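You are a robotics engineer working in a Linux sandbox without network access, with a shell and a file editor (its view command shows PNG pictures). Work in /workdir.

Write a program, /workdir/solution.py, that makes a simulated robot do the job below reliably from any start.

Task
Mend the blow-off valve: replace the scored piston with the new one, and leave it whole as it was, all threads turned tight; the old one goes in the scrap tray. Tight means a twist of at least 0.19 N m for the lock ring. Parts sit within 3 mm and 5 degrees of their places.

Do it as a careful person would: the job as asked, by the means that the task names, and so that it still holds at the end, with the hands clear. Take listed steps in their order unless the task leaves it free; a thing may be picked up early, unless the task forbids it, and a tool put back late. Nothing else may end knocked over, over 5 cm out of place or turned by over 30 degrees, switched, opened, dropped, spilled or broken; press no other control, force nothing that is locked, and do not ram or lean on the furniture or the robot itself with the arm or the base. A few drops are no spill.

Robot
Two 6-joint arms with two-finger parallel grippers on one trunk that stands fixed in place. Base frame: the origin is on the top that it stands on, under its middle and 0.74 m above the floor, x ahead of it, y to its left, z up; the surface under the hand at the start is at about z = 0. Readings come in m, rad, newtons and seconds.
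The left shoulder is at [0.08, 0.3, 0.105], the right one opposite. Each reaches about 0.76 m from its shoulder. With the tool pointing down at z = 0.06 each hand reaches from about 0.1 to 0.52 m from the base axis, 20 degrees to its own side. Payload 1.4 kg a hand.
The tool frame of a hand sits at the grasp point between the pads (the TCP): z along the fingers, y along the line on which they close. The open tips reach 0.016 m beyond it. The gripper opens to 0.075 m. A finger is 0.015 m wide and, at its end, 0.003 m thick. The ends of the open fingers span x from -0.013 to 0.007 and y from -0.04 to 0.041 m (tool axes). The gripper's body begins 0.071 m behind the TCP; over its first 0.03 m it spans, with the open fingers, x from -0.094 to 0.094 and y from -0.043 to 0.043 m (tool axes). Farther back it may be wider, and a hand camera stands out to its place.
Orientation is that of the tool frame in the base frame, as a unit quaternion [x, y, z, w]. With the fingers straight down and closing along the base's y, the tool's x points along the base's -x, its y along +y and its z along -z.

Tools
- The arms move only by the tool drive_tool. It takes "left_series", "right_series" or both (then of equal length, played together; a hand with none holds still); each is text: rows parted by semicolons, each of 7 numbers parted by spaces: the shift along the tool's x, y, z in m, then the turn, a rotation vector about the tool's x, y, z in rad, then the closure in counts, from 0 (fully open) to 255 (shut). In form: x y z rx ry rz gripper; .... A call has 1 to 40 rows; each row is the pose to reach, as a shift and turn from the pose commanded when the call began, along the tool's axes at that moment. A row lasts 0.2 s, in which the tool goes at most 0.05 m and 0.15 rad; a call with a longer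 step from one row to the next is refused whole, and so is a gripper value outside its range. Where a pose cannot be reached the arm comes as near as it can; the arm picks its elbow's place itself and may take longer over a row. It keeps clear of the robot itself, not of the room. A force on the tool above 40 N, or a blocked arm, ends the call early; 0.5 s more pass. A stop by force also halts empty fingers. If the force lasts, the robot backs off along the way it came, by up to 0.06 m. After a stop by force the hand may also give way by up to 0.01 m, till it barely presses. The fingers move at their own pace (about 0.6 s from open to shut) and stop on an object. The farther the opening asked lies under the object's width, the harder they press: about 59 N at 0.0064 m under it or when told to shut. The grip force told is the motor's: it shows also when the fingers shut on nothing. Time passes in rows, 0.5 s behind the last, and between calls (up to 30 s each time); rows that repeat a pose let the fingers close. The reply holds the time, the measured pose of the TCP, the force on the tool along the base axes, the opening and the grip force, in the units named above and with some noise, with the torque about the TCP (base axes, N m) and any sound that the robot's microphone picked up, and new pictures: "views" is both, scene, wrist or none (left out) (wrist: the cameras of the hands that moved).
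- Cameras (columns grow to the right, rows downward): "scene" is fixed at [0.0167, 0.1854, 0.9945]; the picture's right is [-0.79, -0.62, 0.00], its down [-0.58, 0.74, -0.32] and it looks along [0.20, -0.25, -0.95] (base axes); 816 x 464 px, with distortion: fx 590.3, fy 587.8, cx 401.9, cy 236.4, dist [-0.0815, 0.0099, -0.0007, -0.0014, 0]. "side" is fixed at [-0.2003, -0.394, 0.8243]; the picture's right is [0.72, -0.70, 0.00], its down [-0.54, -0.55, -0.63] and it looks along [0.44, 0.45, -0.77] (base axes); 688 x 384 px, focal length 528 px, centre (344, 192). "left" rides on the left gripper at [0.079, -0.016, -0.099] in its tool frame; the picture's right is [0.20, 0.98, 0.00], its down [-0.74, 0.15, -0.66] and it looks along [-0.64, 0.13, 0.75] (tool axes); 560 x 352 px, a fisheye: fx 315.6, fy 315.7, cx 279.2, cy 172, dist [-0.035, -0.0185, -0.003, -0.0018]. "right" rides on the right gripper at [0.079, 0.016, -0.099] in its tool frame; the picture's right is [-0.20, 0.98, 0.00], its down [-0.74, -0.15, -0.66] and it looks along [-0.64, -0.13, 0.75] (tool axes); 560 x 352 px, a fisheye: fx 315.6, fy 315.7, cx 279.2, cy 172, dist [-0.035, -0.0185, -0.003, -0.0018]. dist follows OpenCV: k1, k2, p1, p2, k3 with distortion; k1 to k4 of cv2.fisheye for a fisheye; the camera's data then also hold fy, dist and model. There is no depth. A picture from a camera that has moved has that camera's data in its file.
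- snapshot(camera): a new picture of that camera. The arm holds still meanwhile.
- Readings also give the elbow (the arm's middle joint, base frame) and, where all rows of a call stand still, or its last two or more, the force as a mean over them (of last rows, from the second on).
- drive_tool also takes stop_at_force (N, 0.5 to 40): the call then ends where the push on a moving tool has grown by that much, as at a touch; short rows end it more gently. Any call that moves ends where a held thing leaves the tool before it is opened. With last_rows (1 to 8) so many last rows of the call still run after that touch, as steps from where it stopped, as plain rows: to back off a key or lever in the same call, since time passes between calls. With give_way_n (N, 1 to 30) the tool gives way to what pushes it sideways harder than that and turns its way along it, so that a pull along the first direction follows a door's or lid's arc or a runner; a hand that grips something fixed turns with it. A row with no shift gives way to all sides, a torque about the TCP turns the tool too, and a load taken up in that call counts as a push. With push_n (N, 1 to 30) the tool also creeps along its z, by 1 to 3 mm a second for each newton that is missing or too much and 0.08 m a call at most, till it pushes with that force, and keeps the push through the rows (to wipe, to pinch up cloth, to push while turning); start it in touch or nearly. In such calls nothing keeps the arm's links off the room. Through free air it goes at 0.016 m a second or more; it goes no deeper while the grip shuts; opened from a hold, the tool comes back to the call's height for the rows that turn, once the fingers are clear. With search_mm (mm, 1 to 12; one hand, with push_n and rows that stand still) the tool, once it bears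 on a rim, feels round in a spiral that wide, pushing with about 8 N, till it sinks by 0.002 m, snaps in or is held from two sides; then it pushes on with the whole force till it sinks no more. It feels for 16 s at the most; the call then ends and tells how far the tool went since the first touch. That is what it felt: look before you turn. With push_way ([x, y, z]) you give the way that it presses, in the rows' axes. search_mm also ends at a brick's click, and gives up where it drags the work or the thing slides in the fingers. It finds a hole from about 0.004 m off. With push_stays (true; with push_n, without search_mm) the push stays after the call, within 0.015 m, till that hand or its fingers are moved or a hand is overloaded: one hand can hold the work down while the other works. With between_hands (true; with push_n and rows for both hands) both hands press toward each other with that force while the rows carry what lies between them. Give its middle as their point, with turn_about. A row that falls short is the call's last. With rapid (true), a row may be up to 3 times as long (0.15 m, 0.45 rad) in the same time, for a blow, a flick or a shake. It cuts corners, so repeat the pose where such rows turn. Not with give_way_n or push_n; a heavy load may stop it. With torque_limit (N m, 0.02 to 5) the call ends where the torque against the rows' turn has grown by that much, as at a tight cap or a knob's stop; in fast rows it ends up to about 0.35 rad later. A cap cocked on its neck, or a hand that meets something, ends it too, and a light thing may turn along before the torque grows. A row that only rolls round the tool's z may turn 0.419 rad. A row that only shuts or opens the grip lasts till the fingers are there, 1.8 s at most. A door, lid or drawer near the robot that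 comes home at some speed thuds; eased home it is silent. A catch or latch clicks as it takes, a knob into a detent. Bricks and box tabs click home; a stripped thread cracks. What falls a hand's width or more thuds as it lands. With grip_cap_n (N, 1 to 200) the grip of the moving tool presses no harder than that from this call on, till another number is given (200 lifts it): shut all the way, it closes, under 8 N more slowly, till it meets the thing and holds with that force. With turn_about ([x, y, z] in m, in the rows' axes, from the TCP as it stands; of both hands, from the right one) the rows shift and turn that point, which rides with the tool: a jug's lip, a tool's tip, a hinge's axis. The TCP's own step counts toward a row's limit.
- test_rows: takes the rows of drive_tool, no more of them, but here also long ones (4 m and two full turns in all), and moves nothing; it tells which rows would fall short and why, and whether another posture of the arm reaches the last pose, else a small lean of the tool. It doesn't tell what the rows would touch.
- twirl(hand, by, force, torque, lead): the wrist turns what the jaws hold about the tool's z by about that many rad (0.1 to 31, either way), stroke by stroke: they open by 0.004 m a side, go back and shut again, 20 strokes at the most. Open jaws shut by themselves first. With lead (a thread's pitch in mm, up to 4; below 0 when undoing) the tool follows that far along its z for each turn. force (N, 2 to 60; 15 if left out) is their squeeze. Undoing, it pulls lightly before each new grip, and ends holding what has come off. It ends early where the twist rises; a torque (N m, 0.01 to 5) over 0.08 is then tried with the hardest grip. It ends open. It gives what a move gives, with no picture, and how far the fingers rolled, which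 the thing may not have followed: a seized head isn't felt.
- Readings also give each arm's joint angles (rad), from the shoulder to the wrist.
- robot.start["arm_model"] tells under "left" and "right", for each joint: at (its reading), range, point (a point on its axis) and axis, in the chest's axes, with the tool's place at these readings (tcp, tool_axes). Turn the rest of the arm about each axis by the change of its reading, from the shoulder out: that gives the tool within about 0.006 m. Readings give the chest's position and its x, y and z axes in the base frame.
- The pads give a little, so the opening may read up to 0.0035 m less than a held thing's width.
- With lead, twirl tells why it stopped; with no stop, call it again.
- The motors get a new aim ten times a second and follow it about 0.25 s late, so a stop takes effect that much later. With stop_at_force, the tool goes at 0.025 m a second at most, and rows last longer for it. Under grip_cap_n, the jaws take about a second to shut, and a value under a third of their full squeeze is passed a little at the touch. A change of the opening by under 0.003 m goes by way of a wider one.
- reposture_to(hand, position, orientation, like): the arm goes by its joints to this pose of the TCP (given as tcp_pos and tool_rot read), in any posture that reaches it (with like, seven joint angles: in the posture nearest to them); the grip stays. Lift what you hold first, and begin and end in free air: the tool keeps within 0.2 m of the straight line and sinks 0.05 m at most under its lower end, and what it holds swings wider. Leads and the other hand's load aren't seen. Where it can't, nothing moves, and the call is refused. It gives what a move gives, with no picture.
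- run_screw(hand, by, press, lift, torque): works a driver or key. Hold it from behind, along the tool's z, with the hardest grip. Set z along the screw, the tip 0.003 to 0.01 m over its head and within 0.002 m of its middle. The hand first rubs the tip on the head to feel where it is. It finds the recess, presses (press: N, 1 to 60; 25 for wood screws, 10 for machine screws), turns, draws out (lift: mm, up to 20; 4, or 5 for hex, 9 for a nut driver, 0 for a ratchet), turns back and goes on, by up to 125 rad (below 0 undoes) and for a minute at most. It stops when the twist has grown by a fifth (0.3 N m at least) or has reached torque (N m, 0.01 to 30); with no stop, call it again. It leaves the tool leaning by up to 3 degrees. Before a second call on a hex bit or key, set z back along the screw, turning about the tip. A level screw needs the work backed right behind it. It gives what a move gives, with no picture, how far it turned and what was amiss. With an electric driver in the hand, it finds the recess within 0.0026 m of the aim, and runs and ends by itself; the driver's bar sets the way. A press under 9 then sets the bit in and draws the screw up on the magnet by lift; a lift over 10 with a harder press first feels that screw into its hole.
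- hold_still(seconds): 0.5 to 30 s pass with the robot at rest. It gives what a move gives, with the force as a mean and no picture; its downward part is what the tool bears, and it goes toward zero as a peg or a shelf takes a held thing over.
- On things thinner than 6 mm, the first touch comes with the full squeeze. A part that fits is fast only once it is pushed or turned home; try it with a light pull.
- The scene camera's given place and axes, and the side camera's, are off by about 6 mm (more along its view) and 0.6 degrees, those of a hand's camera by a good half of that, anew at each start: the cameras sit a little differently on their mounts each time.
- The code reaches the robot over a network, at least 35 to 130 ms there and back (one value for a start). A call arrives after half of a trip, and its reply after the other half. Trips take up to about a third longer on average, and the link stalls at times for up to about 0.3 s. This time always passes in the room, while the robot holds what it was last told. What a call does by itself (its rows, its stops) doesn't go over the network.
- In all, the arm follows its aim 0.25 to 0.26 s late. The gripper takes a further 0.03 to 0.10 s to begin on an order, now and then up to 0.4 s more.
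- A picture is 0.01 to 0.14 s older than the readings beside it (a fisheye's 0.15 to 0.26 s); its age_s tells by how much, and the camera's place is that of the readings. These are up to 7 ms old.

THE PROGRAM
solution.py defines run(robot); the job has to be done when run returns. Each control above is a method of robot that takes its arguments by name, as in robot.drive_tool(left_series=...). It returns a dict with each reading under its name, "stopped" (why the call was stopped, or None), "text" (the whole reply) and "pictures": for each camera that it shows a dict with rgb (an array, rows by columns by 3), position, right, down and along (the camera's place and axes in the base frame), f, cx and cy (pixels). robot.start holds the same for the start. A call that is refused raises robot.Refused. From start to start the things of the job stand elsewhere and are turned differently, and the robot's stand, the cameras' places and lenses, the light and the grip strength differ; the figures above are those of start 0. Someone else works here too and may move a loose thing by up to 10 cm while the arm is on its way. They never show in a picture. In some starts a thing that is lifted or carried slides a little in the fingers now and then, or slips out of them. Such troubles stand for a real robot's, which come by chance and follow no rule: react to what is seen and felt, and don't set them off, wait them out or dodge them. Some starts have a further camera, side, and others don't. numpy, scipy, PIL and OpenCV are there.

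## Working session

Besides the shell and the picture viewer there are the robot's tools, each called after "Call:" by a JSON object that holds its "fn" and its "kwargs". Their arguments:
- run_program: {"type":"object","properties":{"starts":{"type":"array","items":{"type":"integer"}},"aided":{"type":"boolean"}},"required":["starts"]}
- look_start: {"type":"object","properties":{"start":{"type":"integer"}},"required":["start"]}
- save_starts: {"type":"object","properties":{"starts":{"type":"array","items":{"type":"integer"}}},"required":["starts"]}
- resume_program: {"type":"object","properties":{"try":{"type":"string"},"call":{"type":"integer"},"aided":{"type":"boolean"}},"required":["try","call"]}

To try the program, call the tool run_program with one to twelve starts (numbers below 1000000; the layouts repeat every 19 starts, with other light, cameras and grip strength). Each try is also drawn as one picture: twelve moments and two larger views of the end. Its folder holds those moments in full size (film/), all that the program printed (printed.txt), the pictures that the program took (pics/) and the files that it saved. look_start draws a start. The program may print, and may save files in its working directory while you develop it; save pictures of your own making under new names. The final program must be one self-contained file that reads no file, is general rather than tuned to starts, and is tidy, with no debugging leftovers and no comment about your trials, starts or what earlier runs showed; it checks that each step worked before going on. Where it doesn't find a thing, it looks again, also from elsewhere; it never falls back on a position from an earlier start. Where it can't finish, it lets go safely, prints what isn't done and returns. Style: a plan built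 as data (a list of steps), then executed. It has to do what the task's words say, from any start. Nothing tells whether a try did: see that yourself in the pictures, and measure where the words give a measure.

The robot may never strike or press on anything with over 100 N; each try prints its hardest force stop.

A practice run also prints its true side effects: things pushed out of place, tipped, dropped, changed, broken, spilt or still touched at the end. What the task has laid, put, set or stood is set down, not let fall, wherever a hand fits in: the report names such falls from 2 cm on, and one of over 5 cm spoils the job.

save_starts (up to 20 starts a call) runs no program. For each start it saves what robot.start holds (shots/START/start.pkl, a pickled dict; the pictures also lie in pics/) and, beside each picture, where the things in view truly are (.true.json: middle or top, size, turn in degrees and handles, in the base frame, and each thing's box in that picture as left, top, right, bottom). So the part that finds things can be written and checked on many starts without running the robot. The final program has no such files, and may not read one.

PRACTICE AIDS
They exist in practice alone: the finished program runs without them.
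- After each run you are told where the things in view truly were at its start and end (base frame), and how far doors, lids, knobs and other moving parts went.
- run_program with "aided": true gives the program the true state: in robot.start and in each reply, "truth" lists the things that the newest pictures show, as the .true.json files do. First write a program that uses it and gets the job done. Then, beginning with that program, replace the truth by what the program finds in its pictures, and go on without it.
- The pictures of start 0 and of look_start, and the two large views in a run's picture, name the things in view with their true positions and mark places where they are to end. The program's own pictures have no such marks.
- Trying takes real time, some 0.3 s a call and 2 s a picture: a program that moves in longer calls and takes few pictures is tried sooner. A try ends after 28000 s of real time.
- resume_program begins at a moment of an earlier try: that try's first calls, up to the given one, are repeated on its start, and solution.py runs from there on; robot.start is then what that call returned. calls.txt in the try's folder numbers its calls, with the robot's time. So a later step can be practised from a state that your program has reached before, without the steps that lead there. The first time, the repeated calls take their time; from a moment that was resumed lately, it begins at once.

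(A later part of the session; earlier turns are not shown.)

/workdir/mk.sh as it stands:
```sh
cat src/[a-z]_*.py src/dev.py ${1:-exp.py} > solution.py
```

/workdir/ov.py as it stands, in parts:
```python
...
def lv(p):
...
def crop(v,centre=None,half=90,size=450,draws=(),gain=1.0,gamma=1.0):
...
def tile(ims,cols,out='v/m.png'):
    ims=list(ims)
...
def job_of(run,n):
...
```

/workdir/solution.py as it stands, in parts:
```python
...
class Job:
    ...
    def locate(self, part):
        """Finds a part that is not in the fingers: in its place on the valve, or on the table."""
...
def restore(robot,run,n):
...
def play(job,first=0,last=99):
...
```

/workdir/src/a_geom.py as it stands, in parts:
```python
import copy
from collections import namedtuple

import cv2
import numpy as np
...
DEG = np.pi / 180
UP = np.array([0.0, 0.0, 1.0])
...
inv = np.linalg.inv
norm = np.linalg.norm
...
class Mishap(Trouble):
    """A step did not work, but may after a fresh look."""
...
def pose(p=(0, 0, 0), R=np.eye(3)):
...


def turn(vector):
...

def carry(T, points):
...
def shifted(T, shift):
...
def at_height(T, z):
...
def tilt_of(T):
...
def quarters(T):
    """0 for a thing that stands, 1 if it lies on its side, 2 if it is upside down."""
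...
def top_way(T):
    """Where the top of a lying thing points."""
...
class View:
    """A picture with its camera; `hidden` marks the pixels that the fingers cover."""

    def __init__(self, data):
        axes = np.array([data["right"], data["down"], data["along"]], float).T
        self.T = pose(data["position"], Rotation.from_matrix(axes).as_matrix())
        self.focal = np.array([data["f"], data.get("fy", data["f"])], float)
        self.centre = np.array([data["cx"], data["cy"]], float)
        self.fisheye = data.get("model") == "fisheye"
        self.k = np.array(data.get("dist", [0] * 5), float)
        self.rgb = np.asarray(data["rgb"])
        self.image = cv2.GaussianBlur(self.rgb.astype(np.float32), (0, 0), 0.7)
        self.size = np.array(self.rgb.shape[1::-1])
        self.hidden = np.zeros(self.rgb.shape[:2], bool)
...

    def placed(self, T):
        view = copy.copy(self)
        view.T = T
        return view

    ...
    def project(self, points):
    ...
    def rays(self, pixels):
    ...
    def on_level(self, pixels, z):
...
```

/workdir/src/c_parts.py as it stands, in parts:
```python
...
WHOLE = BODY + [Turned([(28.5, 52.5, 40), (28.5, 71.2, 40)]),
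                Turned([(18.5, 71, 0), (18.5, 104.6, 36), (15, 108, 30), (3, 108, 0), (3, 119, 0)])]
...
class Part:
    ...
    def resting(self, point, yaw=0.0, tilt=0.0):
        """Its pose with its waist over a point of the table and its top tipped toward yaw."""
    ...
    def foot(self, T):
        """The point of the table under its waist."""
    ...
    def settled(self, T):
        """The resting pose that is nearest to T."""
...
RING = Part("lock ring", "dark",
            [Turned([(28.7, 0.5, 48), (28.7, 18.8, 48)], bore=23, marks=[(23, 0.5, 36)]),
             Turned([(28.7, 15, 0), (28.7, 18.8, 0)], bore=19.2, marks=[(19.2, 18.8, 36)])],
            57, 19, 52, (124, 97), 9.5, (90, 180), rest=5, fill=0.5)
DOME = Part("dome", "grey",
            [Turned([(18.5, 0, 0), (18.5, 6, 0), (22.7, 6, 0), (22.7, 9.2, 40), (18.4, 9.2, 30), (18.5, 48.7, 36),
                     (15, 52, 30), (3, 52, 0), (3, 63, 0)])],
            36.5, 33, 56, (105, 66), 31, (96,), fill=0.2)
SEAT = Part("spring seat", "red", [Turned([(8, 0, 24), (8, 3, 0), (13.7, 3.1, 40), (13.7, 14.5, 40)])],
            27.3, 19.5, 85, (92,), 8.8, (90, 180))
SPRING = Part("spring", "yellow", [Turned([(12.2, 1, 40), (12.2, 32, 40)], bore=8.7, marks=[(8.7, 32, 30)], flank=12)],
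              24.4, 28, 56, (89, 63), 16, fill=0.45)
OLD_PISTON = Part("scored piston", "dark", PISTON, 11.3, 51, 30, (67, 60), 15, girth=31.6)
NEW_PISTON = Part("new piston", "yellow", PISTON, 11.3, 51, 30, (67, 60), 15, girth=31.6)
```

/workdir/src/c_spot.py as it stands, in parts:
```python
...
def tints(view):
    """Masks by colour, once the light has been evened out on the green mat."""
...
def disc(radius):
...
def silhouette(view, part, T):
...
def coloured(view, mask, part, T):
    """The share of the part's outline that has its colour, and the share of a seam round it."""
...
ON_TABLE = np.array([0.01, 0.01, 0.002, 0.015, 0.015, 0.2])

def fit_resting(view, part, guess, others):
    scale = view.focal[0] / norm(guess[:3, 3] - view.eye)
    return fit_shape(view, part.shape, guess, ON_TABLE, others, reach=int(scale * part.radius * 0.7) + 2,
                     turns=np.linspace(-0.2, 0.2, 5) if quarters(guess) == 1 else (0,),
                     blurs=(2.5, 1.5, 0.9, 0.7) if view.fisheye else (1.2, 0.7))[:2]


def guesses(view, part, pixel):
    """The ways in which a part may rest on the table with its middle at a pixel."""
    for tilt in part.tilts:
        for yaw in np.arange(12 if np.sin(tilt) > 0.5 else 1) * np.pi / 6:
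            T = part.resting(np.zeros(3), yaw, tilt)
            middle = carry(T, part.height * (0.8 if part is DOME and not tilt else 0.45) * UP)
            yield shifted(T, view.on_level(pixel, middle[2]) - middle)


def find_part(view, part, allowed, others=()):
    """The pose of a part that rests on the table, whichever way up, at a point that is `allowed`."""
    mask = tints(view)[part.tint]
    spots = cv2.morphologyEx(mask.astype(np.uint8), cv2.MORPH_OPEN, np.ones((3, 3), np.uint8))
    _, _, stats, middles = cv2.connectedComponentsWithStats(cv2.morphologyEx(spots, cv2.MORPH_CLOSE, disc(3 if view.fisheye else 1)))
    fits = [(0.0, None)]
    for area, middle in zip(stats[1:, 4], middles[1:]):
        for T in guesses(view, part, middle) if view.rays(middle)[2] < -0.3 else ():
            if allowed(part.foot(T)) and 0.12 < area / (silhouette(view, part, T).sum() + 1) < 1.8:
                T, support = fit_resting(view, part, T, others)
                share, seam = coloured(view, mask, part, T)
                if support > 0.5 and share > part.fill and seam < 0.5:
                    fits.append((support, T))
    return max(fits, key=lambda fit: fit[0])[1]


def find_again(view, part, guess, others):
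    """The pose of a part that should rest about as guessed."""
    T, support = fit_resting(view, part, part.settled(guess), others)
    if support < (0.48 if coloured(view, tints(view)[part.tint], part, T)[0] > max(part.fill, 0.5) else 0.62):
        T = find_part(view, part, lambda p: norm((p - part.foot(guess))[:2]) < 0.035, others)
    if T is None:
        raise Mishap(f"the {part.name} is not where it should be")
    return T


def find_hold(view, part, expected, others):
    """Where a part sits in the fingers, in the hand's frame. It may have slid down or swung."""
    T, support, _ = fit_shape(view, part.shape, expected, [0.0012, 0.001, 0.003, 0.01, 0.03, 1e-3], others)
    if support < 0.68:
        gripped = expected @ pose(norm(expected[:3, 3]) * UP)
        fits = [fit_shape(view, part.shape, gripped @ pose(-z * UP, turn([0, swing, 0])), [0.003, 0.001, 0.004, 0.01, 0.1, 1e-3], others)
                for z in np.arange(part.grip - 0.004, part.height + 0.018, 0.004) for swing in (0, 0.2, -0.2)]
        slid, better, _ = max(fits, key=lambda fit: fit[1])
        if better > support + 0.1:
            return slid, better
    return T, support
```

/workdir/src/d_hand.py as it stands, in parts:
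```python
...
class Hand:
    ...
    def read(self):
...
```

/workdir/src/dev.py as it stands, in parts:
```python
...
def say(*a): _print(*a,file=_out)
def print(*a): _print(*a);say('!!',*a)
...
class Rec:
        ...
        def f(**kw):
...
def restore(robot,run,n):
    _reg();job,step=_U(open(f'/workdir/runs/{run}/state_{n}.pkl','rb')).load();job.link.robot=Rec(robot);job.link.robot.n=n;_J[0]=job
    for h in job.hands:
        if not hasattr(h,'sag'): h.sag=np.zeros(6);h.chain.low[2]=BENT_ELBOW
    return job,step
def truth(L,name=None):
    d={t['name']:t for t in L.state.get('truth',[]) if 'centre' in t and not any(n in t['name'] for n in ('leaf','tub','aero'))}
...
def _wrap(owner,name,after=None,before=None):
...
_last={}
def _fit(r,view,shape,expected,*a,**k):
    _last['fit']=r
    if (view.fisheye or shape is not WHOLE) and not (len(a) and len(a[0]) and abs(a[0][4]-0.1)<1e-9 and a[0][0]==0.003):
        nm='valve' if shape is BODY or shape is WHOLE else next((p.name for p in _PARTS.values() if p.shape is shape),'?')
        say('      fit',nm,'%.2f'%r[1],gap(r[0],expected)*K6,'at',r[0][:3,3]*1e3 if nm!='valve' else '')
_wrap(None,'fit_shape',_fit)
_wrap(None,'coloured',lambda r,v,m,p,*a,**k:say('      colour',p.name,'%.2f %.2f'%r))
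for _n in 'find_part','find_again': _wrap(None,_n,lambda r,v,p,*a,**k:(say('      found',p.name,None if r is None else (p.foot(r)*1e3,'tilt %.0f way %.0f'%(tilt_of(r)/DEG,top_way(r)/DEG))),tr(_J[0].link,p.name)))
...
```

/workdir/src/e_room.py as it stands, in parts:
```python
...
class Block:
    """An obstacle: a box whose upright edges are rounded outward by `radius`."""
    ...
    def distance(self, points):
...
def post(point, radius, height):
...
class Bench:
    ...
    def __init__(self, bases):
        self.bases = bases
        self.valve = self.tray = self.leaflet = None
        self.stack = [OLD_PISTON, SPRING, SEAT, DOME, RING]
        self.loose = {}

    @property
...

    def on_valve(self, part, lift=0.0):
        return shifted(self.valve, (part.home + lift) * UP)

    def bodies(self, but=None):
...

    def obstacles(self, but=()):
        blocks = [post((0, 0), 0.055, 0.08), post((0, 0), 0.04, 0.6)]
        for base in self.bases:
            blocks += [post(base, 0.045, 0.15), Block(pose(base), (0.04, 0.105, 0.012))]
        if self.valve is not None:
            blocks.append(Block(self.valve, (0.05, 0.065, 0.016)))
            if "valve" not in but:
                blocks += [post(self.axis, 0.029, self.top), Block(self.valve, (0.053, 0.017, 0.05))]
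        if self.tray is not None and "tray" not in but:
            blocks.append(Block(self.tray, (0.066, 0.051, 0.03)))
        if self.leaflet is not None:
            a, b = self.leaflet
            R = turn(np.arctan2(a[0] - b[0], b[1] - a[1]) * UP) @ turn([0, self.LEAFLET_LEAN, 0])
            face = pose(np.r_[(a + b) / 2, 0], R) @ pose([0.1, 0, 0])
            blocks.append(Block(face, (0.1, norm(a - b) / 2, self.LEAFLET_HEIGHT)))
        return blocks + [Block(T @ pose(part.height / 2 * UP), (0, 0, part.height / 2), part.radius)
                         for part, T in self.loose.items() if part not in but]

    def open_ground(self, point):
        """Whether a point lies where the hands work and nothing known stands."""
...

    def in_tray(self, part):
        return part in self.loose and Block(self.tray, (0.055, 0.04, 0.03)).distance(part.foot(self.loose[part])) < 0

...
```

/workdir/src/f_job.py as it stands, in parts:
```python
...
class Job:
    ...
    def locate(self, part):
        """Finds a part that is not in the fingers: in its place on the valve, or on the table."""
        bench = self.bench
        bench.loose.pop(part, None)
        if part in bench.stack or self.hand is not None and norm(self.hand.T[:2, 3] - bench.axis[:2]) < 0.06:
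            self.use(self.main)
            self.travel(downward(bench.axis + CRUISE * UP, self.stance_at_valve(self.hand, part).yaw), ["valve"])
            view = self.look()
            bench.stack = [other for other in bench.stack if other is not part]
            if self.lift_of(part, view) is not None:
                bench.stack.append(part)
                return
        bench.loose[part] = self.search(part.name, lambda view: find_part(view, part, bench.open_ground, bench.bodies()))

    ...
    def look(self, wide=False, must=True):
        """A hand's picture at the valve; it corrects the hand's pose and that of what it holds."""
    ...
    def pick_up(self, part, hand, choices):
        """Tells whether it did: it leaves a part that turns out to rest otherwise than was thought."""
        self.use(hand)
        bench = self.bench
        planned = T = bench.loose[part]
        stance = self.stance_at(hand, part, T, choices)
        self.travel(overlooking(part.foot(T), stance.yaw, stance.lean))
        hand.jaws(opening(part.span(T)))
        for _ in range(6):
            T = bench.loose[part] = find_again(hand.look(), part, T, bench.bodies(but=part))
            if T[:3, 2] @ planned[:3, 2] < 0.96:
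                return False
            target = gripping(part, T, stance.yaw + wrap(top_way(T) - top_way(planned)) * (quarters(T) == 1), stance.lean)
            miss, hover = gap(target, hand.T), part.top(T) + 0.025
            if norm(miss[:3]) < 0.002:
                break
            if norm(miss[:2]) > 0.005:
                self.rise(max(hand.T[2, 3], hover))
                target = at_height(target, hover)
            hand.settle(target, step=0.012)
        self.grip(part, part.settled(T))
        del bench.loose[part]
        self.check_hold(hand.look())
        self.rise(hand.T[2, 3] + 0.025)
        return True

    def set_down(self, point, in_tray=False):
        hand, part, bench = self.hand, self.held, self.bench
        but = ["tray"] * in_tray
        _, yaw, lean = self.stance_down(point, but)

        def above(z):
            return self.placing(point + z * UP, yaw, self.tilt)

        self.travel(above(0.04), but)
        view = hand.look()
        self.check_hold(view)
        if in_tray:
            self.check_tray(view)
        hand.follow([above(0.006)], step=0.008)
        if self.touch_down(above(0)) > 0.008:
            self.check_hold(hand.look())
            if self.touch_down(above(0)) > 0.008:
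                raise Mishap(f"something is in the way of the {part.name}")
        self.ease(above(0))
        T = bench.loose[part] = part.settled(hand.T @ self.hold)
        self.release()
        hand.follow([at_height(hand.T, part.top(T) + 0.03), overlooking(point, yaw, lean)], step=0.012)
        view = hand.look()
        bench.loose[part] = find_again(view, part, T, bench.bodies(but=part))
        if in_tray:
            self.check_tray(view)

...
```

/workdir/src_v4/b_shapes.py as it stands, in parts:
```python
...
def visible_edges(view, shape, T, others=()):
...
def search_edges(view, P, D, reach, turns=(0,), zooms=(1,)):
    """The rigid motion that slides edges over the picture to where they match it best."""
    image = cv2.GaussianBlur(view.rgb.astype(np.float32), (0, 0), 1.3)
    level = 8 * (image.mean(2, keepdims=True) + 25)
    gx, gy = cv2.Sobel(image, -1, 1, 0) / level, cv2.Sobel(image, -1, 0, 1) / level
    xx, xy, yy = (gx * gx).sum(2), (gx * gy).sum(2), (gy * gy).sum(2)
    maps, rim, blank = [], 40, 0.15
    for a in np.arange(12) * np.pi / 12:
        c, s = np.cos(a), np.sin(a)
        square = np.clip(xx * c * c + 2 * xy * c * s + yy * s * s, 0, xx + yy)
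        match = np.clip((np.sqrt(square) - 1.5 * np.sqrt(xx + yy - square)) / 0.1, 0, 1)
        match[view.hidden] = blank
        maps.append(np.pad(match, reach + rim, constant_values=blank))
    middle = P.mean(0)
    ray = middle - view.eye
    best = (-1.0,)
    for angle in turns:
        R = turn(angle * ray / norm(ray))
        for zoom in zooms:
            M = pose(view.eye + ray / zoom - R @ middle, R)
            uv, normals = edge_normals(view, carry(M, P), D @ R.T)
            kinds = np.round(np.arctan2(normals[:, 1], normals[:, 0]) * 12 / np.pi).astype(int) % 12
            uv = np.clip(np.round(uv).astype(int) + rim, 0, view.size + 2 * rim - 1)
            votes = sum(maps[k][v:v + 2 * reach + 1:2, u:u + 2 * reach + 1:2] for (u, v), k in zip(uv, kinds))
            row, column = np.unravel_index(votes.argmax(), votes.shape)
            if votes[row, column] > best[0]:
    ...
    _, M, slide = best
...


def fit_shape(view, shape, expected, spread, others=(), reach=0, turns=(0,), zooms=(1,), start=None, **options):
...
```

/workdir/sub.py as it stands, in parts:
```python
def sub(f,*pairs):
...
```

```bash
cd /workdir; python3 - <<'E'
from sub import sub
s=open('src/c_spot.py').read()
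a=s.index('def fit_resting');b=s.index('def find_hold')
s=s[:a]+'''def fit_resting(view, part, guess, others):
    """A part's pose, the share of its edges that are borne out, and a merit that also counts how many they are."""
    scale = view.focal[0] / norm(guess[:3, 3] - view.eye)
    T, support, _ = fit_shape(view, part.shape, guess, ON_TABLE, others, reach=int(scale * part.radius * 0.7) + 2,
                              turns=np.linspace(-0.2, 0.2, 5) if quarters(guess) == 1 else (0,),
                              blurs=(2.5, 1.5, 0.9, 0.7) if view.fisheye else (1.2, 0.7))
    return T, support, (support - 0.45) * len(visible_edges(view, part.shape, T, others)[0])


def guesses(view, part, pixel):
    """The ways in which a part may rest on the table with its middle at a pixel."""
    for tilt in part.tilts:
        for yaw in np.arange(12 if np.sin(tilt) > 0.5 else 1) * np.pi / 6:
            T = part.resting(np.zeros(3), yaw, tilt)
            middle = carry(T, part.height * (0.8 if part is DOME and not tilt else 0.45) * UP)
            yield shifted(T, view.on_level(pixel, middle[2]) - middle)


def find_part(view, part, allowed, others=(), best=None, record=0.0):
    """The pose of a part that rests on the table, whichever way up, at a point that is `allowed`.
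    A pose `best` stands unless its merit `record` is beaten."""
    mask = tints(view)[part.tint]
    spots = cv2.morphologyEx(mask.astype(np.uint8), cv2.MORPH_OPEN, np.ones((3, 3), np.uint8))
    _, _, stats, middles = cv2.connectedComponentsWithStats(cv2.morphologyEx(spots, cv2.MORPH_CLOSE, disc(3 * view.fisheye)))
    for area, middle in zip(stats[1:, 4], middles[1:]):
        for T in guesses(view, part, middle) if view.rays(middle)[2] < -0.3 else ():
            if allowed(part.foot(T)) and 0.12 < area / (silhouette(view, part, T).sum() + 1) < 1.8:
                T, support, merit = fit_resting(view, part, T, others)
                share, seam = coloured(view, mask, part, T)
                if merit > record and support > (0.6 if quarters(T) else 0.5) and share > part.fill and seam < 0.5:
                    best, record = T, merit
    return best


def find_again(view, part, guess, others, doubt=0.0):
    """The pose of a part that should rest about as guessed. If no more than the share `doubt` of its
    edges bear that out, it is also sought afresh."""
    T, support, merit = fit_resting(view, part, part.settled(guess), others)
    if support < (0.48 if coloured(view, tints(view)[part.tint], part, T)[0] > max(part.fill, 0.5) else 0.62):
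        T, merit = None, 0.0
    if T is None or support <= doubt:
        T = find_part(view, part, lambda p: norm((p - part.foot(guess))[:2]) < 0.035, others, T, merit)
    if T is None:
        raise Mishap(f"the {part.name} is not where it should be")
    return T


'''+s[b:]
open('src/c_spot.py','w').write(s)
sub('src/e_room.py',("        self.loose = {}\n","        self.loose, self.strayed = {}, set()\n"),
("    def on_valve(self",'''    def spot(self, view, part, guess, close=False):
        """Notes where a loose part rests. One that has strayed may have landed any way up."""
        doubt = 0.0 if close else 1.0 if part in self.strayed else 0.66
        self.loose[part] = find_again(view, part, guess, self.bodies(but=part), doubt)
        return self.loose[part]

    def on_valve(self'''))
sub('src/f_job.py',("        bench.loose.pop(part, None)\n","        bench.loose.pop(part, None)\n        bench.strayed.add(part)\n"),
("""        for _ in range(6):
            T = bench.loose[part] = find_again(hand.look(), part, T, bench.bodies(but=part))
""","""        for look in range(6):
            T = bench.spot(hand.look(), part, T, close=look > 0)
"""),
("        bench.loose[part] = find_again(view, part, T, bench.bodies(but=part))\n","        bench.spot(view, part, T)\n"))
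sub('src/dev.py',("    return job,step\n","    if not hasattr(job.bench,'strayed'): job.bench.strayed=set()\n    return job,step\n"),
("    if (view.fisheye or shape is not WHOLE) and not","    if not _last.get('quiet') and (view.fisheye or shape is not WHOLE) and not"),
("_wrap(None,'coloured',lambda r,v,m,p,*a,**k:say('      colour',p.name,'%.2f %.2f'%r))","_wrap(None,'coloured',lambda r,v,m,p,*a,**k:_last.get('quiet') or say('      colour',p.name,'%.2f %.2f'%r))\n_wrap(None,'fit_resting',lambda r,v,p,*a,**k:_last.get('quiet') and r[1]>0.55 and say('         try %.2f merit %.0f tilt %.0f way %.0f'%(r[1],r[2],tilt_of(r[0])/DEG,top_way(r[0])/DEG)))\n_wrap(None,'find_part',lambda *a,**k:_last.update(quiet=0),lambda *a,**k:_last.update(quiet=1))"))
E
cat > q6.py <<'E'
from ov import *
import time
from multiprocessing import Pool
N={'lock ring':RING,'valve dome':DOME,'spring seat':SEAT,'piston spring':SPRING,'new piston':NEW_PISTON}
def one(f):
    cv2.setNumThreads(1)
    v=lv(f);run=f.split('/')[1];n=int(v.name[:4])
    sts=sorted(int(s.split('_')[-1][:-4]) for s in glob.glob(f'runs/{run}/state_*.pkl'))
    j=job_of(run,min([s for s in sts if s>=n] or [sts[-1]]));b=j.bench;out=[]
    if b.valve is None: return out
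    for name,part in N.items():
        t=v.truth.get(name)
        if t is None or t['centre'][2]>0.035: continue
        b.loose={p:at_height(pose(v.truth[k]['centre']),0) for k,p in N.items() if p is not part and k in v.truth and v.truth[k]['centre'][2]<0.035}
        t0=time.process_time();T=find_part(v,part,b.open_ground,b.bodies());dt=time.process_time()-t0
        ok=T is not None and norm((carry(T,part.height/2*UP)-t['centre'])[:2])<0.025
        out.append('%s %s %s true tilt %d  found %s  %.1fs'%('  ' if ok and abs(tilt_of(T)/DEG-t['tilt'])<20 else '??' if ok else '!!',f[5:],name,t['tilt'],None if T is None else (round(tilt_of(T)/DEG),round(top_way(T)/DEG),(carry(T,part.height/2*UP)-t['centre'])*1e3),dt))
    return out
if __name__=='__main__':
    fs=sorted(glob.glob('runs/01[689]_*/views/*_s[ci]*.pkl'))
    fs=[f for f in fs if 'scene' in f or 'side' in f]
    with Pool(2) as p: R=sum(p.map(one,fs,1),[])
    print(len(R));print('\n'.join(r for r in R if r[0]!=' ' or '019' in r));print(max(float(r.split()[-1][:-1]) for r in R))
E
time python3 q6.py
```

```text
119
?? 018_start31/views/0194_scene.pkl lock ring true tilt 0  found (179, 63, array([ 6.  , -1.74, -0.83]))  11.4s
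   018_start31/views/0194_scene.pkl valve dome true tilt 0  found (0, -94, array([ 5.09, -2.99,  0.04]))  20.5s
   018_start31/views/0194_scene.pkl spring seat true tilt 0  found (0, -143, array([ 5.83, -2.65, -1.05]))  1.9s
   018_start31/views/0194_scene.pkl piston spring true tilt 0  found (0, -95, array([ 6.22, -2.28, -0.3 ]))  7.4s
   018_start31/views/0194_scene.pkl new piston true tilt 90  found (90, 78, array([ 5.33, -2.31, -0.47]))  10.0s
?? 018_start31/views/0199_scene.pkl lock ring true tilt 0  found (179, 66, array([ 6.03, -1.73, -0.86]))  12.3s
   018_start31/views/0199_scene.pkl valve dome true tilt 0  found (0, -91, array([ 5.09, -2.97,  0.04]))  19.8s
   018_start31/views/0199_scene.pkl spring seat true tilt 0  found (0, -138, array([ 5.89, -2.6 , -1.07]))  2.0s
   018_start31/views/0199_scene.pkl piston spring true tilt 0  found (0, -96, array([ 6.22, -2.28, -0.3 ]))  6.6s
   018_start31/views/0199_scene.pkl new piston true tilt 90  found (90, 78, array([ 5.28, -2.3 , -0.46]))  5.7s
?? 018_start31/views/0204_scene.pkl lock ring true tilt 0  found (179, 66, array([ 6.03, -1.72, -0.85]))  11.5s
?? 018_start31/views/0209_scene.pkl lock ring true tilt 0  found (179, 68, array([ 6.05, -1.69, -0.88]))  12.4s
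?? 018_start31/views/0214_scene.pkl lock ring true tilt 0  found (179, 67, array([ 6.06, -1.75, -0.86]))  11.3s
   019_start31/views/0335_scene.pkl lock ring true tilt 90  found (91, 87, array([ 4.86, -3.32, -0.35]))  10.8s
!! 019_start31/views/0335_scene.pkl valve dome true tilt 96  found (96, 67, array([ 269.59, -281.44,   -0.13]))  21.0s
   019_start31/views/0335_scene.pkl spring seat true tilt 90  found (90, 63, array([ 5.09, -2.83, -0.54]))  2.2s
   019_start31/views/0335_scene.pkl piston spring true tilt 90  found (90, -64, array([ 6.3 , -2.05, -0.16]))  4.6s
   019_start31/views/0335_scene.pkl new piston true tilt 90  found (90, 72, array([ 4.8 , -2.31, -0.54]))  4.6s
   019_start31/views/0336_side.pkl lock ring true tilt 90  found (90, 88, array([-1.03,  8.62,  0.01]))  8.3s
!! 019_start31/views/0336_side.pkl valve dome true tilt 96  found (0, -156, array([   5.16, -189.26,   11.59]))  6.7s
!! 019_start31/views/0336_side.pkl spring seat true tilt 90  found (90, -54, array([  89.32, -395.42,   -0.12]))  4.8s
   019_start31/views/0336_side.pkl piston spring true tilt 90  found (90, -66, array([-0.12,  6.11,  0.21]))  3.1s
   019_start31/views/0336_side.pkl new piston true tilt 90  found (90, 71, array([ 0.11,  9.31, -0.26]))  2.6s
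   019_start31/views/0419_scene.pkl lock ring true tilt 180  found (180, -127, array([ 5.45, -2.54, -1.02]))  11.5s
   019_start31/views/0419_scene.pkl valve dome true tilt 96  found (96, -87, array([ 5.22, -3.2 , -0.05]))  22.4s
   019_start31/views/0419_scene.pkl spring seat true tilt 180  found (180, 65, array([ 5.42, -2.84, -0.88]))  1.9s
   019_start31/views/0419_scene.pkl piston spring true tilt 90  found (90, -64, array([ 6.06, -1.03, -0.24]))  7.8s
   019_start31/views/0419_scene.pkl new piston true tilt 90  found (90, 72, array([ 4.81, -2.32, -0.58]))  4.9s
   019_start31/views/0420_side.pkl lock ring true tilt 180  found (180, -121, array([ 0.67, 12.25, -0.14]))  9.0s
   019_start31/views/0420_side.pkl valve dome true tilt 96  found (96, -86, array([ 0.75,  9.45, -1.06]))  4.2s
   019_start31/views/0420_side.pkl spring seat true tilt 180  found (180, 29, array([ 0.1 ,  9.2 , -0.66]))  4.6s
   019_start31/views/0420_side.pkl piston spring true tilt 90  found (90, -64, array([-0.5 ,  7.14,  0.2 ]))  3.4s
   019_start31/views/0420_side.pkl new piston true tilt 90  found (90, 71, array([ 0.12,  9.47, -0.17]))  3.5s
22.4
real	7m34.998s
user	12m16.278s
sys	2m37.601s
```

```bash
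cd /workdir; cat > q7.py <<'E'
from ov import *
v=lv('018_start31/views/0194_scene.pkl');j=job_of('018_start31',176);b=j.bench
part=RING;T0=b.loose.pop(RING)
mask=tints(v)['dark']
spots = cv2.morphologyEx(mask.astype(np.uint8), cv2.MORPH_OPEN, np.ones((3, 3), np.uint8))
_, lab, stats, middles = cv2.connectedComponentsWithStats(spots)
uv=v.project(T0[:3,3])
for a,m in zip(stats[1:,4],middles[1:]):
    if norm(m-uv)<40:
        print(a,m,uv)
        for T in guesses(v,part,m):
            T2,s,me=fit_resting(v,part,T,b.bodies())
            print(round(tilt_of(T)/DEG),b.open_ground(part.foot(T)),'%.2f %.2f %.0f'%(a/silhouette(v,part,T).sum(),s,me),np.array(coloured(v,mask,part,T2)),part.foot(T2)*1e3)
a=crop(v,T0[:3,3],half=50);v.rgb=np.dstack([spots*255]*3);tile([a,crop(v,T0[:3,3],half=50)],2)
E
python3 q7.py
```

```text
748 [353.94 295.11] [353.53 296.18]
0 True 0.83 0.46 1 [0.68 0.12] [180.15  33.26  -0.03]
90 True 1.60 0.43 -3 [0.68 0.2 ] [153.3   25.23  -0.15]
90 True 1.50 0.46 2 [0.64 0.21] [160.53  15.95  -0.11]
90 True 1.46 0.49 5 [0.62 0.22] [165.18  13.16  -0.41]
90 True 1.53 0.40 -6 [0.65 0.24] [174.55  16.79  -0.16]
90 True 1.70 0.51 7 [0.64 0.18] [177.16  15.28   0.01]
90 True 1.87 0.44 -1 [0.69 0.22] [158.02  44.95   0.3 ]
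90 True 1.61 0.65 25 [0.72 0.43] [170.33  31.91  -1.16]
90 True 1.48 0.51 7 [0.61 0.22] [161.84  13.93  -0.55]
90 True 1.48 0.48 4 [0.61 0.21] [165.47  12.76  -0.8 ]
90 True 1.53 0.47 3 [0.65 0.3 ] [174.77  19.66   0.02]
90 True 1.69 0.48 4 [0.64 0.2 ] [176.79  15.98  -0.21]
90 True 1.87 0.41 -5 [0.67 0.23] [159.28  48.01   0.04]
180 True 0.84 0.66 32 [0.8 0. ] [172.    34.26  -0.82]
```

View /workdir/v/m.png

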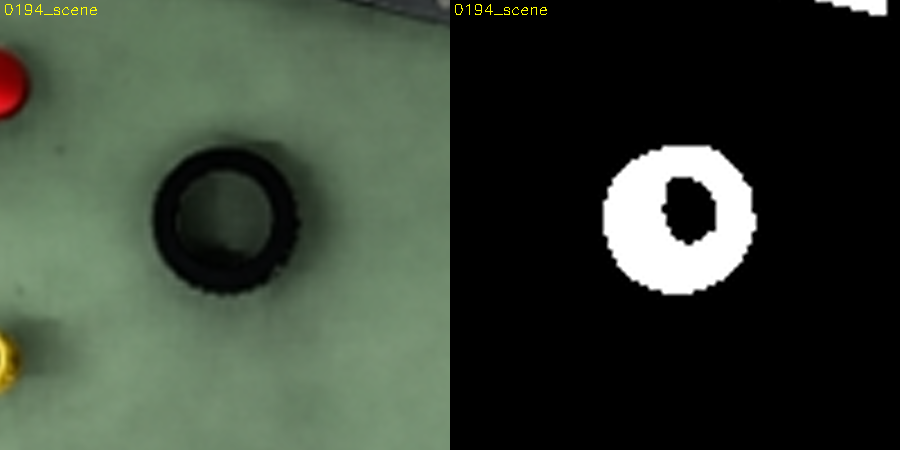

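```bash
cd /workdir; python3 - <<'E'
from sub import sub
s=open('src/b_shapes.py').read()
a=s.index('    image = cv2.GaussianBlur(view.rgb.astype(np.float32), (0, 0), 1.3)');b=s.index('    middle = P.mean(0)')
s=s[:a]+s[b:]
open('src/b_shapes.py','w').write(s)
sub('src/b_shapes.py',("""            uv = np.clip(np.round(uv).astype(int) + rim, 0, view.size + 2 * rim - 1)
            votes = sum(maps[k][v:v + 2 * reach + 1:2, u:u + 2 * reach + 1:2] for (u, v), k in zip(uv, kinds))
""","""            uv = np.clip(np.round(uv).astype(int) + view.RIM - reach, 0, view.size + 2 * (view.RIM - reach) - 1)
            votes = sum(view.edge_maps[k][v:v + 2 * reach + 1:2, u:u + 2 * reach + 1:2] for (u, v), k in zip(uv, kinds))
"""))
sub('src/a_geom.py',("from collections import namedtuple\n","from collections import namedtuple\nfrom functools import cached_property\n"),
('''that the fingers cover."""

''','''that the fingers cover."""

    RIM = 200

'''),
("    def placed(self, T):",'''    @cached_property
    def edge_maps(self):
        """For each of twelve directions, how clear an edge across it is at each pixel; with a blank rim."""
        image = cv2.GaussianBlur(self.rgb.astype(np.float32), (0, 0), 1.3)
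        level = 8 * (image.mean(2, keepdims=True) + 25)
        gx, gy = cv2.Sobel(image, -1, 1, 0) / level, cv2.Sobel(image, -1, 0, 1) / level
        xx, xy, yy = (gx * gx).sum(2), (gx * gy).sum(2), (gy * gy).sum(2)
        maps, blank = [], 0.15
        for a in np.arange(12) * np.pi / 12:
            c, s = np.cos(a), np.sin(a)
            square = np.clip(xx * c * c + 2 * xy * c * s + yy * s * s, 0, xx + yy)
            match = np.clip((np.sqrt(square) - 1.5 * np.sqrt(xx + yy - square)) / 0.1, 0, 1)
            match[self.hidden] = blank
            maps.append(np.pad(match, self.RIM, constant_values=blank))
        return maps

    def placed(self, T):'''))
sub('src/c_spot.py',("""    scale = view.focal[0] / norm(guess[:3, 3] - view.eye)
    T, support, _ = fit_shape(view, part.shape, guess, ON_TABLE, others, reach=int(scale * part.radius * 0.7) + 2,
                              turns=np.linspace(-0.2, 0.2, 5) if quarters(guess) == 1 else (0,),
                              blurs=(2.5, 1.5, 0.9, 0.7) if view.fisheye else (1.2, 0.7))
""","""    size = min(view.focal[0] * part.radius / norm(guess[:3, 3] - view.eye), 150)
    T, support, _ = max((fit_shape(view, part.shape, guess, ON_TABLE, others, reach=reach,
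                                   turns=np.linspace(-0.2, 0.2, 5) if quarters(guess) == 1 else (0,),
                                   blurs=(2.5, 1.5, 0.9, 0.7) if view.fisheye else (1.8, 1.2, 0.7))
                         for reach in (0, int(0.7 * size) + 2)), key=lambda fit: fit[1])
"""))
s=open('src/e_room.py').read()
a=s.index('    def obstacles');b=s.index('    def in_tray')
s=s[:a]+'''    def fixtures(self, but=()):
        blocks = [post((0, 0), 0.055, 0.08), post((0, 0), 0.04, 0.6)] + [post(base, 0.045, 0.15) for base in self.bases]
        if self.valve is not None:
            blocks.append(Block(self.valve, (0.05, 0.065, 0.016)))
            if "valve" not in but:
                blocks += [post(self.axis, 0.029, self.top), Block(self.valve, (0.053, 0.017, 0.05))]
        if self.tray is not None and "tray" not in but:
            blocks.append(Block(self.tray, (0.066, 0.051, 0.03)))
        if self.leaflet is not None:
            a, b = self.leaflet
            R = turn(np.arctan2(a[0] - b[0], b[1] - a[1]) * UP) @ turn([0, self.LEAFLET_LEAN, 0])
            face = pose(np.r_[(a + b) / 2, 0], R) @ pose([0.1, 0, 0])
            blocks.append(Block(face, (0.1, norm(a - b) / 2, self.LEAFLET_HEIGHT)))
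        return blocks

    def obstacles(self, but=()):
        return (self.fixtures(but) + [Block(pose(base), (0.04, 0.105, 0.012)) for base in self.bases]
                + [Block(T @ pose(part.height / 2 * UP), (0, 0, part.height / 2), part.radius)
                   for part, T in self.loose.items() if part not in but])

    def may_rest(self, part, point):
        """Whether a part is to be sought at a point: where the hands work, nothing known stands
        and it has not been sought in vain twice already."""
        return (point[0] > 0.03 and min(norm(point - base) for base in self.bases) < 0.56
                and all(block.distance(point) > 0 for block in self.fixtures(["tray"] * (part is OLD_PISTON)))
                and all(norm((point - other.foot(T))[:2]) > 0.022 for other, T in self.loose.items())
                and sum(norm((point - miss)[:2]) < 0.02 for miss in self.strayed.get(part, [])) < 2)

'''+s[b:]
open('src/e_room.py','w').write(s)
sub('src/e_room.py',("        self.loose, self.strayed = {}, set()\n","        self.loose = {}\n        self.strayed = {}       # the parts that had to be sought, with the places that they were missed at\n"))
sub('src/f_job.py',("""        bench.loose.pop(part, None)
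        bench.strayed.add(part)
""","""        bench.loose.pop(part, None)
        bench.strayed.setdefault(part, [])
"""),("find_part(view, part, bench.open_ground, bench.bodies())","find_part(view, part, lambda p: bench.may_rest(part, p), bench.bodies())"))
sub('src/e_room.py',("""        self.loose[part] = find_again(view, part, guess, self.bodies(but=part), doubt)
        return self.loose[part]
""","""        T = find_again(view, part, guess, self.bodies(but=part), doubt)
        if T is None:
            self.strayed.setdefault(part, []).extend([] if close else [part.foot(guess)])
            raise Mishap(f"the {part.name} is not where it should be")
        self.loose[part] = T
        return T
"""))
sub('src/c_spot.py',("""    if T is None:
        raise Mishap(f"the {part.name} is not where it should be")
    return T
""","    return T\n"),('''The pose of a part that should rest about as guessed. If no more than the share `doubt` of its
    edges bear that out, it is also sought afresh."""''','''The pose of a part that should rest about as guessed, or None. If no more than the share `doubt`
    of its edges bear the guess out, it is also sought afresh."""'''))
sub('src/dev.py',("job.bench.strayed=set()","job.bench.strayed={}"))
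sub('q6.py',("b.open_ground","lambda p:b.may_rest(part,p)"),("b=j.bench;","b=j.bench;b.strayed={};"))
E
time python3 q6.py
```

```text
119
   018_start31/views/0194_scene.pkl lock ring true tilt 0  found (1, -137, array([ 5.59, -2.12, -1.34]))  1.6s
   018_start31/views/0194_scene.pkl valve dome true tilt 0  found (0, -104, array([ 5.08, -2.98,  0.03]))  3.9s
   018_start31/views/0194_scene.pkl spring seat true tilt 0  found (0, -142, array([ 5.87, -2.59, -1.05]))  0.4s
   018_start31/views/0194_scene.pkl piston spring true tilt 0  found (0, -95, array([ 6.22, -2.3 , -0.33]))  1.5s
   018_start31/views/0194_scene.pkl new piston true tilt 90  found (90, 78, array([ 5.15, -2.24, -0.53]))  1.9s
   018_start31/views/0199_scene.pkl lock ring true tilt 0  found (1, -138, array([ 5.56, -2.14, -1.33]))  1.4s
   018_start31/views/0199_scene.pkl valve dome true tilt 0  found (0, -87, array([ 5.03, -2.95,  0.08]))  2.9s
   018_start31/views/0199_scene.pkl spring seat true tilt 0  found (0, -143, array([ 5.94, -2.53, -1.09]))  0.4s
   018_start31/views/0199_scene.pkl piston spring true tilt 0  found (0, -95, array([ 6.21, -2.32, -0.31]))  1.2s
   018_start31/views/0199_scene.pkl new piston true tilt 90  found (90, 78, array([ 5.22, -2.27, -0.46]))  1.3s
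   019_start31/views/0335_scene.pkl lock ring true tilt 90  found (91, 86, array([ 4.85, -3.33, -0.36]))  1.5s
   019_start31/views/0335_scene.pkl valve dome true tilt 96  found (96, 98, array([5.92, 7.17, 0.5 ]))  4.2s
   019_start31/views/0335_scene.pkl spring seat true tilt 90  found (90, 63, array([ 5.11, -2.84, -0.53]))  0.5s
   019_start31/views/0335_scene.pkl piston spring true tilt 90  found (90, -64, array([ 6.29, -2.04, -0.14]))  1.3s
   019_start31/views/0335_scene.pkl new piston true tilt 90  found (90, 73, array([ 4.78, -2.29, -0.61]))  1.1s
   019_start31/views/0336_side.pkl lock ring true tilt 90  found (90, 88, array([-0.99,  8.49,  0.01]))  3.3s
   019_start31/views/0336_side.pkl valve dome true tilt 96  found (96, -89, array([ 0.97, 11.32, -0.47]))  1.0s
!! 019_start31/views/0336_side.pkl spring seat true tilt 90  found None  0.8s
   019_start31/views/0336_side.pkl piston spring true tilt 90  found (90, -65, array([-0.1 ,  6.17,  0.23]))  1.2s
   019_start31/views/0336_side.pkl new piston true tilt 90  found (90, 70, array([0.13, 9.26, 0.08]))  0.9s
   019_start31/views/0419_scene.pkl lock ring true tilt 180  found (180, -101, array([ 5.47, -2.45, -1.12]))  1.1s
   019_start31/views/0419_scene.pkl valve dome true tilt 96  found (96, -86, array([ 5.07, -2.57, -0.56]))  2.7s
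   019_start31/views/0419_scene.pkl spring seat true tilt 180  found (180, 61, array([ 5.33, -2.81, -0.88]))  0.4s
   019_start31/views/0419_scene.pkl piston spring true tilt 90  found (90, -65, array([ 6.01, -1.02, -0.18]))  1.2s
   019_start31/views/0419_scene.pkl new piston true tilt 90  found (90, 72, array([ 4.82, -2.29, -0.72]))  0.9s
   019_start31/views/0420_side.pkl lock ring true tilt 180  found (180, -123, array([ 0.66, 12.22, -0.14]))  2.4s
   019_start31/views/0420_side.pkl valve dome true tilt 96  found (96, -86, array([ 0.41,  9.5 , -0.54]))  0.6s
   019_start31/views/0420_side.pkl spring seat true tilt 180  found (180, 41, array([ 0.2 ,  9.24, -0.65]))  0.6s
   019_start31/views/0420_side.pkl piston spring true tilt 90  found (90, -64, array([-0.53,  7.15,  0.24]))  0.8s
   019_start31/views/0420_side.pkl new piston true tilt 90  found (90, 71, array([0.03, 9.2 , 0.1 ]))  0.8s
4.2
real	1m24.541s
user	2m44.286s
sys	0m3.060s
```

```bash
cd /workdir; cat > q8.py <<'E'
from ov import *
import time
from multiprocessing import Pool
N={'lock ring':RING,'valve dome':DOME,'spring seat':SEAT,'piston spring':SPRING,'new piston':NEW_PISTON,'scored piston':OLD_PISTON}
def one(f):
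    cv2.setNumThreads(1)
    v=lv(f);out=[]
    for name,part in N.items():
        t=v.truth.get(name)
        if t is None or t['centre'][2]>0.035 or part.name not in v.loose: continue
        G=v.loose[part.name]
        q=carry(inv(v.T@inv(v.mount)),part.foot(G))
        if abs(q[1])>0.015 or abs(q[0])>0.07 or q[2]<0.09 or q[2]>0.135: continue
        others=[(p.shape,v.loose[p.name]) for p in N.values() if p is not part and p.name in v.loose]
        G=pose(part.foot(G))
        t0=time.process_time();T=find_again(v,part,G,others,1.0);dt=time.process_time()-t0
        sup=fit_resting(v,part,G,others)[1]
        out.append('%s %s %s true tilt %d yaw %d sup %.2f found %s  %.1fs'%('  ' if T is not None and abs(tilt_of(T)/DEG-t['tilt'])<20 and sup>0.66 else '!!',f[5:],name,t['tilt'],t['yaw'],sup,None if T is None else (round(tilt_of(T)/DEG),round(top_way(T)/DEG),(carry(T,part.height/2*UP)-t['centre'])*1e3),dt))
    return out
if __name__=='__main__':
    fs=sorted(glob.glob('runs/01[689]_*/views/*_[lr]_.pkl'))
    with Pool(2) as p: R=sum(p.map(one,fs,4),[])
    print(len(R));print('\n'.join(r for r in R if r[0]!=' ' or '019' in r));print(max(float(r.split()[-1][:-1]) for r in R))
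E
time python3 q8.py
```

```text
277
!! 016_start14/views/0167_r_.pkl new piston true tilt 0 yaw -3 sup 0.00 found None  0.2s
   016_start17/views/0193_l_.pkl piston spring true tilt 0 yaw -124 sup 0.81 found (1, 48, array([ 4.39, 10.3 , -1.04]))  0.5s
!! 016_start17/views/0270_l_.pkl lock ring true tilt 0 yaw -179 sup 0.66 found (0, 126, array([ 5.61,  9.96, -1.99]))  0.6s
   016_start19/views/0199_r_.pkl piston spring true tilt 0 yaw -71 sup 0.84 found (0, -8, array([-6.63,  6.47,  0.61]))  0.6s
   016_start24/views/0198_l_.pkl piston spring true tilt 0 yaw -106 sup 0.83 found (1, -66, array([ -5.36, -13.73,  -1.43]))  0.5s
   016_start25/views/0194_l_.pkl piston spring true tilt 0 yaw -111 sup 0.83 found (1, -7, array([-5.77,  0.11, -0.3 ]))  0.5s
   016_start29/views/0191_l_.pkl piston spring true tilt 0 yaw -116 sup 0.84 found (0, 1, array([-7.86, -4.6 ,  0.09]))  0.5s
!! 016_start30/views/0112_l_.pkl valve dome true tilt 0 yaw -67 sup 0.65 found (0, -72, array([19.97, 12.1 , -2.59]))  0.6s
   016_start37/views/0195_l_.pkl piston spring true tilt 0 yaw -88 sup 0.84 found (1, 9, array([ 6.11, -4.79,  0.34]))  0.5s
!! 018_start26/views/0281_l_.pkl lock ring true tilt 0 yaw -157 sup 0.65 found (0, 161, array([-2.15,  5.7 , -2.13]))  0.5s
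   018_start27/views/0190_l_.pkl piston spring true tilt 0 yaw -79 sup 0.83 found (1, -95, array([ 8.08, -0.9 , -1.95]))  0.5s
!! 018_start31/views/0197_l_.pkl new piston true tilt 90 yaw 170 sup 0.47 found (90, 81, array([ 5.53,  0.64, -4.63]))  0.8s
!! 018_start31/views/0202_l_.pkl new piston true tilt 90 yaw 170 sup 0.43 found (90, 81, array([ 5.51,  0.67, -4.86]))  0.6s
!! 018_start31/views/0207_l_.pkl new piston true tilt 90 yaw 170 sup 0.41 found (90, 80, array([ 5.19,  0.63, -4.32]))  0.7s
!! 018_start31/views/0212_l_.pkl new piston true tilt 90 yaw 170 sup 0.46 found (90, 81, array([ 5.47,  0.3 , -4.17]))  0.6s
!! 018_start31/views/0217_l_.pkl new piston true tilt 90 yaw 170 sup 0.43 found (90, 81, array([ 5.59,  0.72, -4.09]))  0.6s
!! 018_start41/views/0180_l_.pkl new piston true tilt 0 yaw -85 sup 0.60 found (2, -91, array([5.63, 4.04, 0.06]))  0.6s
   019_start31/views/0183_l_.pkl spring seat true tilt 0 yaw -161 sup 0.82 found (0, 24, array([ 5.55,  0.59, -2.17]))  0.5s
!! 019_start31/views/0206_l_.pkl spring seat true tilt 90 yaw -26 sup 0.60 found (90, 64, array([ 4.97, -0.9 , -0.34]))  0.6s
!! 019_start31/views/0208_l_.pkl spring seat true tilt 90 yaw -26 sup 0.45 found (90, 64, array([ 5.26,  0.08, -1.34]))  0.5s
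!! 019_start31/views/0210_l_.pkl spring seat true tilt 90 yaw -26 sup 0.58 found (90, -116, array([ 6.04,  2.3 , -1.15]))  0.5s
!! 019_start31/views/0212_l_.pkl spring seat true tilt 90 yaw -26 sup 0.56 found (89, 64, array([ 5.88, -0.05, -0.38]))  0.6s
   019_start31/views/0217_l_.pkl lock ring true tilt 0 yaw -158 sup 0.73 found (0, -74, array([ 6.4 , -1.24,  0.21]))  0.7s
!! 019_start31/views/0236_l_.pkl lock ring true tilt 90 yaw -3 sup 0.34 found (90, 87, array([ 5.11,  0.78, -2.16]))  0.7s
!! 019_start31/views/0238_l_.pkl lock ring true tilt 90 yaw -3 sup 0.30 found (90, 86, array([ 3.17,  1.01, -0.92]))  0.7s
!! 019_start31/views/0240_l_.pkl lock ring true tilt 90 yaw -3 sup 0.35 found (90, 87, array([ 3.77, -0.41, -2.04]))  0.7s
!! 019_start31/views/0242_l_.pkl lock ring true tilt 90 yaw -3 sup 0.44 found (89, 87, array([ 3.96,  2.58, -1.17]))  0.7s
   019_start31/views/0245_l_.pkl piston spring true tilt 0 yaw -107 sup 0.84 found (0, 11, array([ 7.51, -1.92, -0.28]))  0.5s
!! 019_start31/views/0270_l_.pkl piston spring true tilt 90 yaw -155 sup 0.64 found (89, 115, array([ 6.96, -2.97, -0.53]))  0.5s
!! 019_start31/views/0272_l_.pkl piston spring true tilt 90 yaw -155 sup 0.64 found (89, 114, array([ 6.01, -3.29,  0.04]))  0.5s
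!! 019_start31/views/0274_l_.pkl piston spring true tilt 90 yaw -155 sup 0.50 found (90, 115, array([ 3.78, -3.22,  3.4 ]))  0.5s
!! 019_start31/views/0276_l_.pkl piston spring true tilt 90 yaw -155 sup 0.58 found (90, 116, array([ 7.23, -2.15,  2.64]))  0.6s
   019_start31/views/0280_l_.pkl valve dome true tilt 0 yaw -50 sup 0.78 found (1, -46, array([ 6.12, -0.76, -4.84]))  0.7s
!! 019_start31/views/0299_l_.pkl valve dome true tilt 96 yaw 175 sup 0.35 found (96, -93, array([6.58, 3.76, 0.9 ]))  1.0s
!! 019_start31/views/0301_l_.pkl valve dome true tilt 96 yaw 175 sup 0.22 found None  0.8s
!! 019_start31/views/0303_l_.pkl valve dome true tilt 96 yaw 175 sup 0.31 found (96, -88, array([ 6.36,  2.63, -7.61]))  0.7s
!! 019_start31/views/0305_l_.pkl valve dome true tilt 96 yaw 175 sup 0.40 found (94, -88, array([5.9 , 3.12, 0.15]))  0.7s
   019_start31/views/0308_l_.pkl new piston true tilt 0 yaw 136 sup 0.80 found (1, -54, array([ 5.03, -0.52, -2.71]))  0.7s
!! 019_start31/views/0327_l_.pkl new piston true tilt 90 yaw 163 sup 0.55 found (91, 73, array([ 4.46,  0.67, -3.5 ]))  0.6s
!! 019_start31/views/0329_l_.pkl new piston true tilt 90 yaw 163 sup 0.37 found (89, 74, array([ 5.75,  1.27, -4.4 ]))  0.6s
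!! 019_start31/views/0331_l_.pkl new piston true tilt 90 yaw 163 sup 0.55 found (91, 73, array([ 4.95,  0.3 , -4.16]))  0.6s
!! 019_start31/views/0333_l_.pkl new piston true tilt 90 yaw 163 sup 0.36 found (90, 72, array([ 5.4 ,  0.93, -2.81]))  0.6s
!! 019_start31/views/0340_l_.pkl spring seat true tilt 90 yaw -26 sup 0.58 found (89, 64, array([ 6.34,  0.39, -0.38]))  0.6s
   019_start31/views/0382_l_.pkl spring seat true tilt 180 yaw 6 sup 0.86 found (180, -78, array([ 5.53,  1.17, -0.07]))  0.6s
   019_start31/views/0384_l_.pkl spring seat true tilt 180 yaw 6 sup 0.86 found (180, -53, array([4.75, 0.68, 1.3 ]))  0.5s
   019_start31/views/0386_l_.pkl spring seat true tilt 180 yaw 6 sup 0.86 found (180, 52, array([ 4.22, -0.83,  1.13]))  0.5s
   019_start31/views/0388_l_.pkl spring seat true tilt 180 yaw 6 sup 0.84 found (179, -121, array([6.54, 1.16, 1.21]))  0.6s
!! 019_start31/views/0392_l_.pkl lock ring true tilt 90 yaw -3 sup 0.36 found (90, 87, array([ 4.86,  0.15, -1.76]))  0.7s
!! 019_start31/views/0411_l_.pkl lock ring true tilt 180 yaw -12 sup 0.54 found (179, 126, array([ 3.95,  0.72, -2.71]))  0.7s
!! 019_start31/views/0413_l_.pkl lock ring true tilt 180 yaw -12 sup 0.61 found (179, 156, array([ 3.8 ,  1.82, -3.42]))  0.7s
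!! 019_start31/views/0415_l_.pkl lock ring true tilt 180 yaw -12 sup 0.56 found (180, 74, array([ 3.96,  1.65, -2.69]))  0.7s
!! 019_start31/views/0417_l_.pkl lock ring true tilt 180 yaw -12 sup 0.62 found (179, 128, array([ 4.45,  2.42, -2.83]))  0.7s
1.1
real	1m35.654s
user	2m57.245s
sys	0m8.107s
```

```bash
cd /workdir; python3 - <<'E'
from sub import sub
sub('src/c_spot.py',("support > (0.6 if quarters(T) else 0.5)","support > (0.6 if quarters(T) and not view.fisheye else 0.5)"))
sub('src/e_room.py',("else 0.66","else 0.72"))
E
cat > exp12.py <<'E'
@guarded
def run(robot):
    job,step=restore(robot,'019_start31',420)
    for part in SEAT,RING,SPRING,DOME,NEW_PISTON:
        job.bench.loose.pop(part)
    for part in NEW_PISTON,SEAT,RING,SPRING,DOME:
        job.locate(part)
    play(job,step)
E
sh mk.sh exp12.py; python3 und.py solution.py; tail -3 runs/019_start31/calls.txt; head -3 runs/019_start31/calls.txt
```

```text
set()
418 789.2 s drive_tool
419 789.3 s snapshot
420 789.4 s snapshot
1 1.9 s drive_tool
2 6.5 s drive_tool
3 8.3 s drive_tool
```

Call:
{"fn": "resume_program", "kwargs": {"try": "019_start31", "call": 420, "aided": true}}

```text
start 31: the program ran to its end; ended at 1622 s after 488 calls; force stops 0; side effects: none; picture: runs/020_start31/film.png
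truly, at the start (base frame, m): new piston middle [0.401, 0.213, 0.027], turned 136.0 degrees; valve dome middle [0.315, 0.03, 0.088], turned -90.0 degrees; lock ring middle [0.315, 0.03, 0.062], turned -90.0 degrees; scrap top [0.3, -0.16, 0.004], turned -90.0 degrees; scrap tray middle [0.3, -0.16, 0.015], turned -90.0 degrees; leaflet middle [0.573, 0.096, 0.133], turned -85.0 degrees; aerosol can middle [0.73, -0.53, 0.098], turned -76.0 degrees; sealed tub middle [0.73, 0.58, 0.025], turned -104.0 degrees
truly, at the end (base frame, m): new piston middle [0.315, 0.03, 0.057], turned 132.0 degrees; piston spring middle [0.315, 0.03, 0.072], turned -18.0 degrees; spring seat middle [0.314, 0.03, 0.093], turned -59.0 degrees; valve dome middle [0.315, 0.03, 0.088], turned -80.0 degrees; lock ring middle [0.315, 0.03, 0.062], turned -20.0 degrees; scored piston middle [0.301, -0.158, 0.031], turned 179.0 degrees; scrap top [0.3, -0.16, 0.004], turned -90.0 degrees; scrap tray middle [0.3, -0.16, 0.015], turned -90.0 degrees
```

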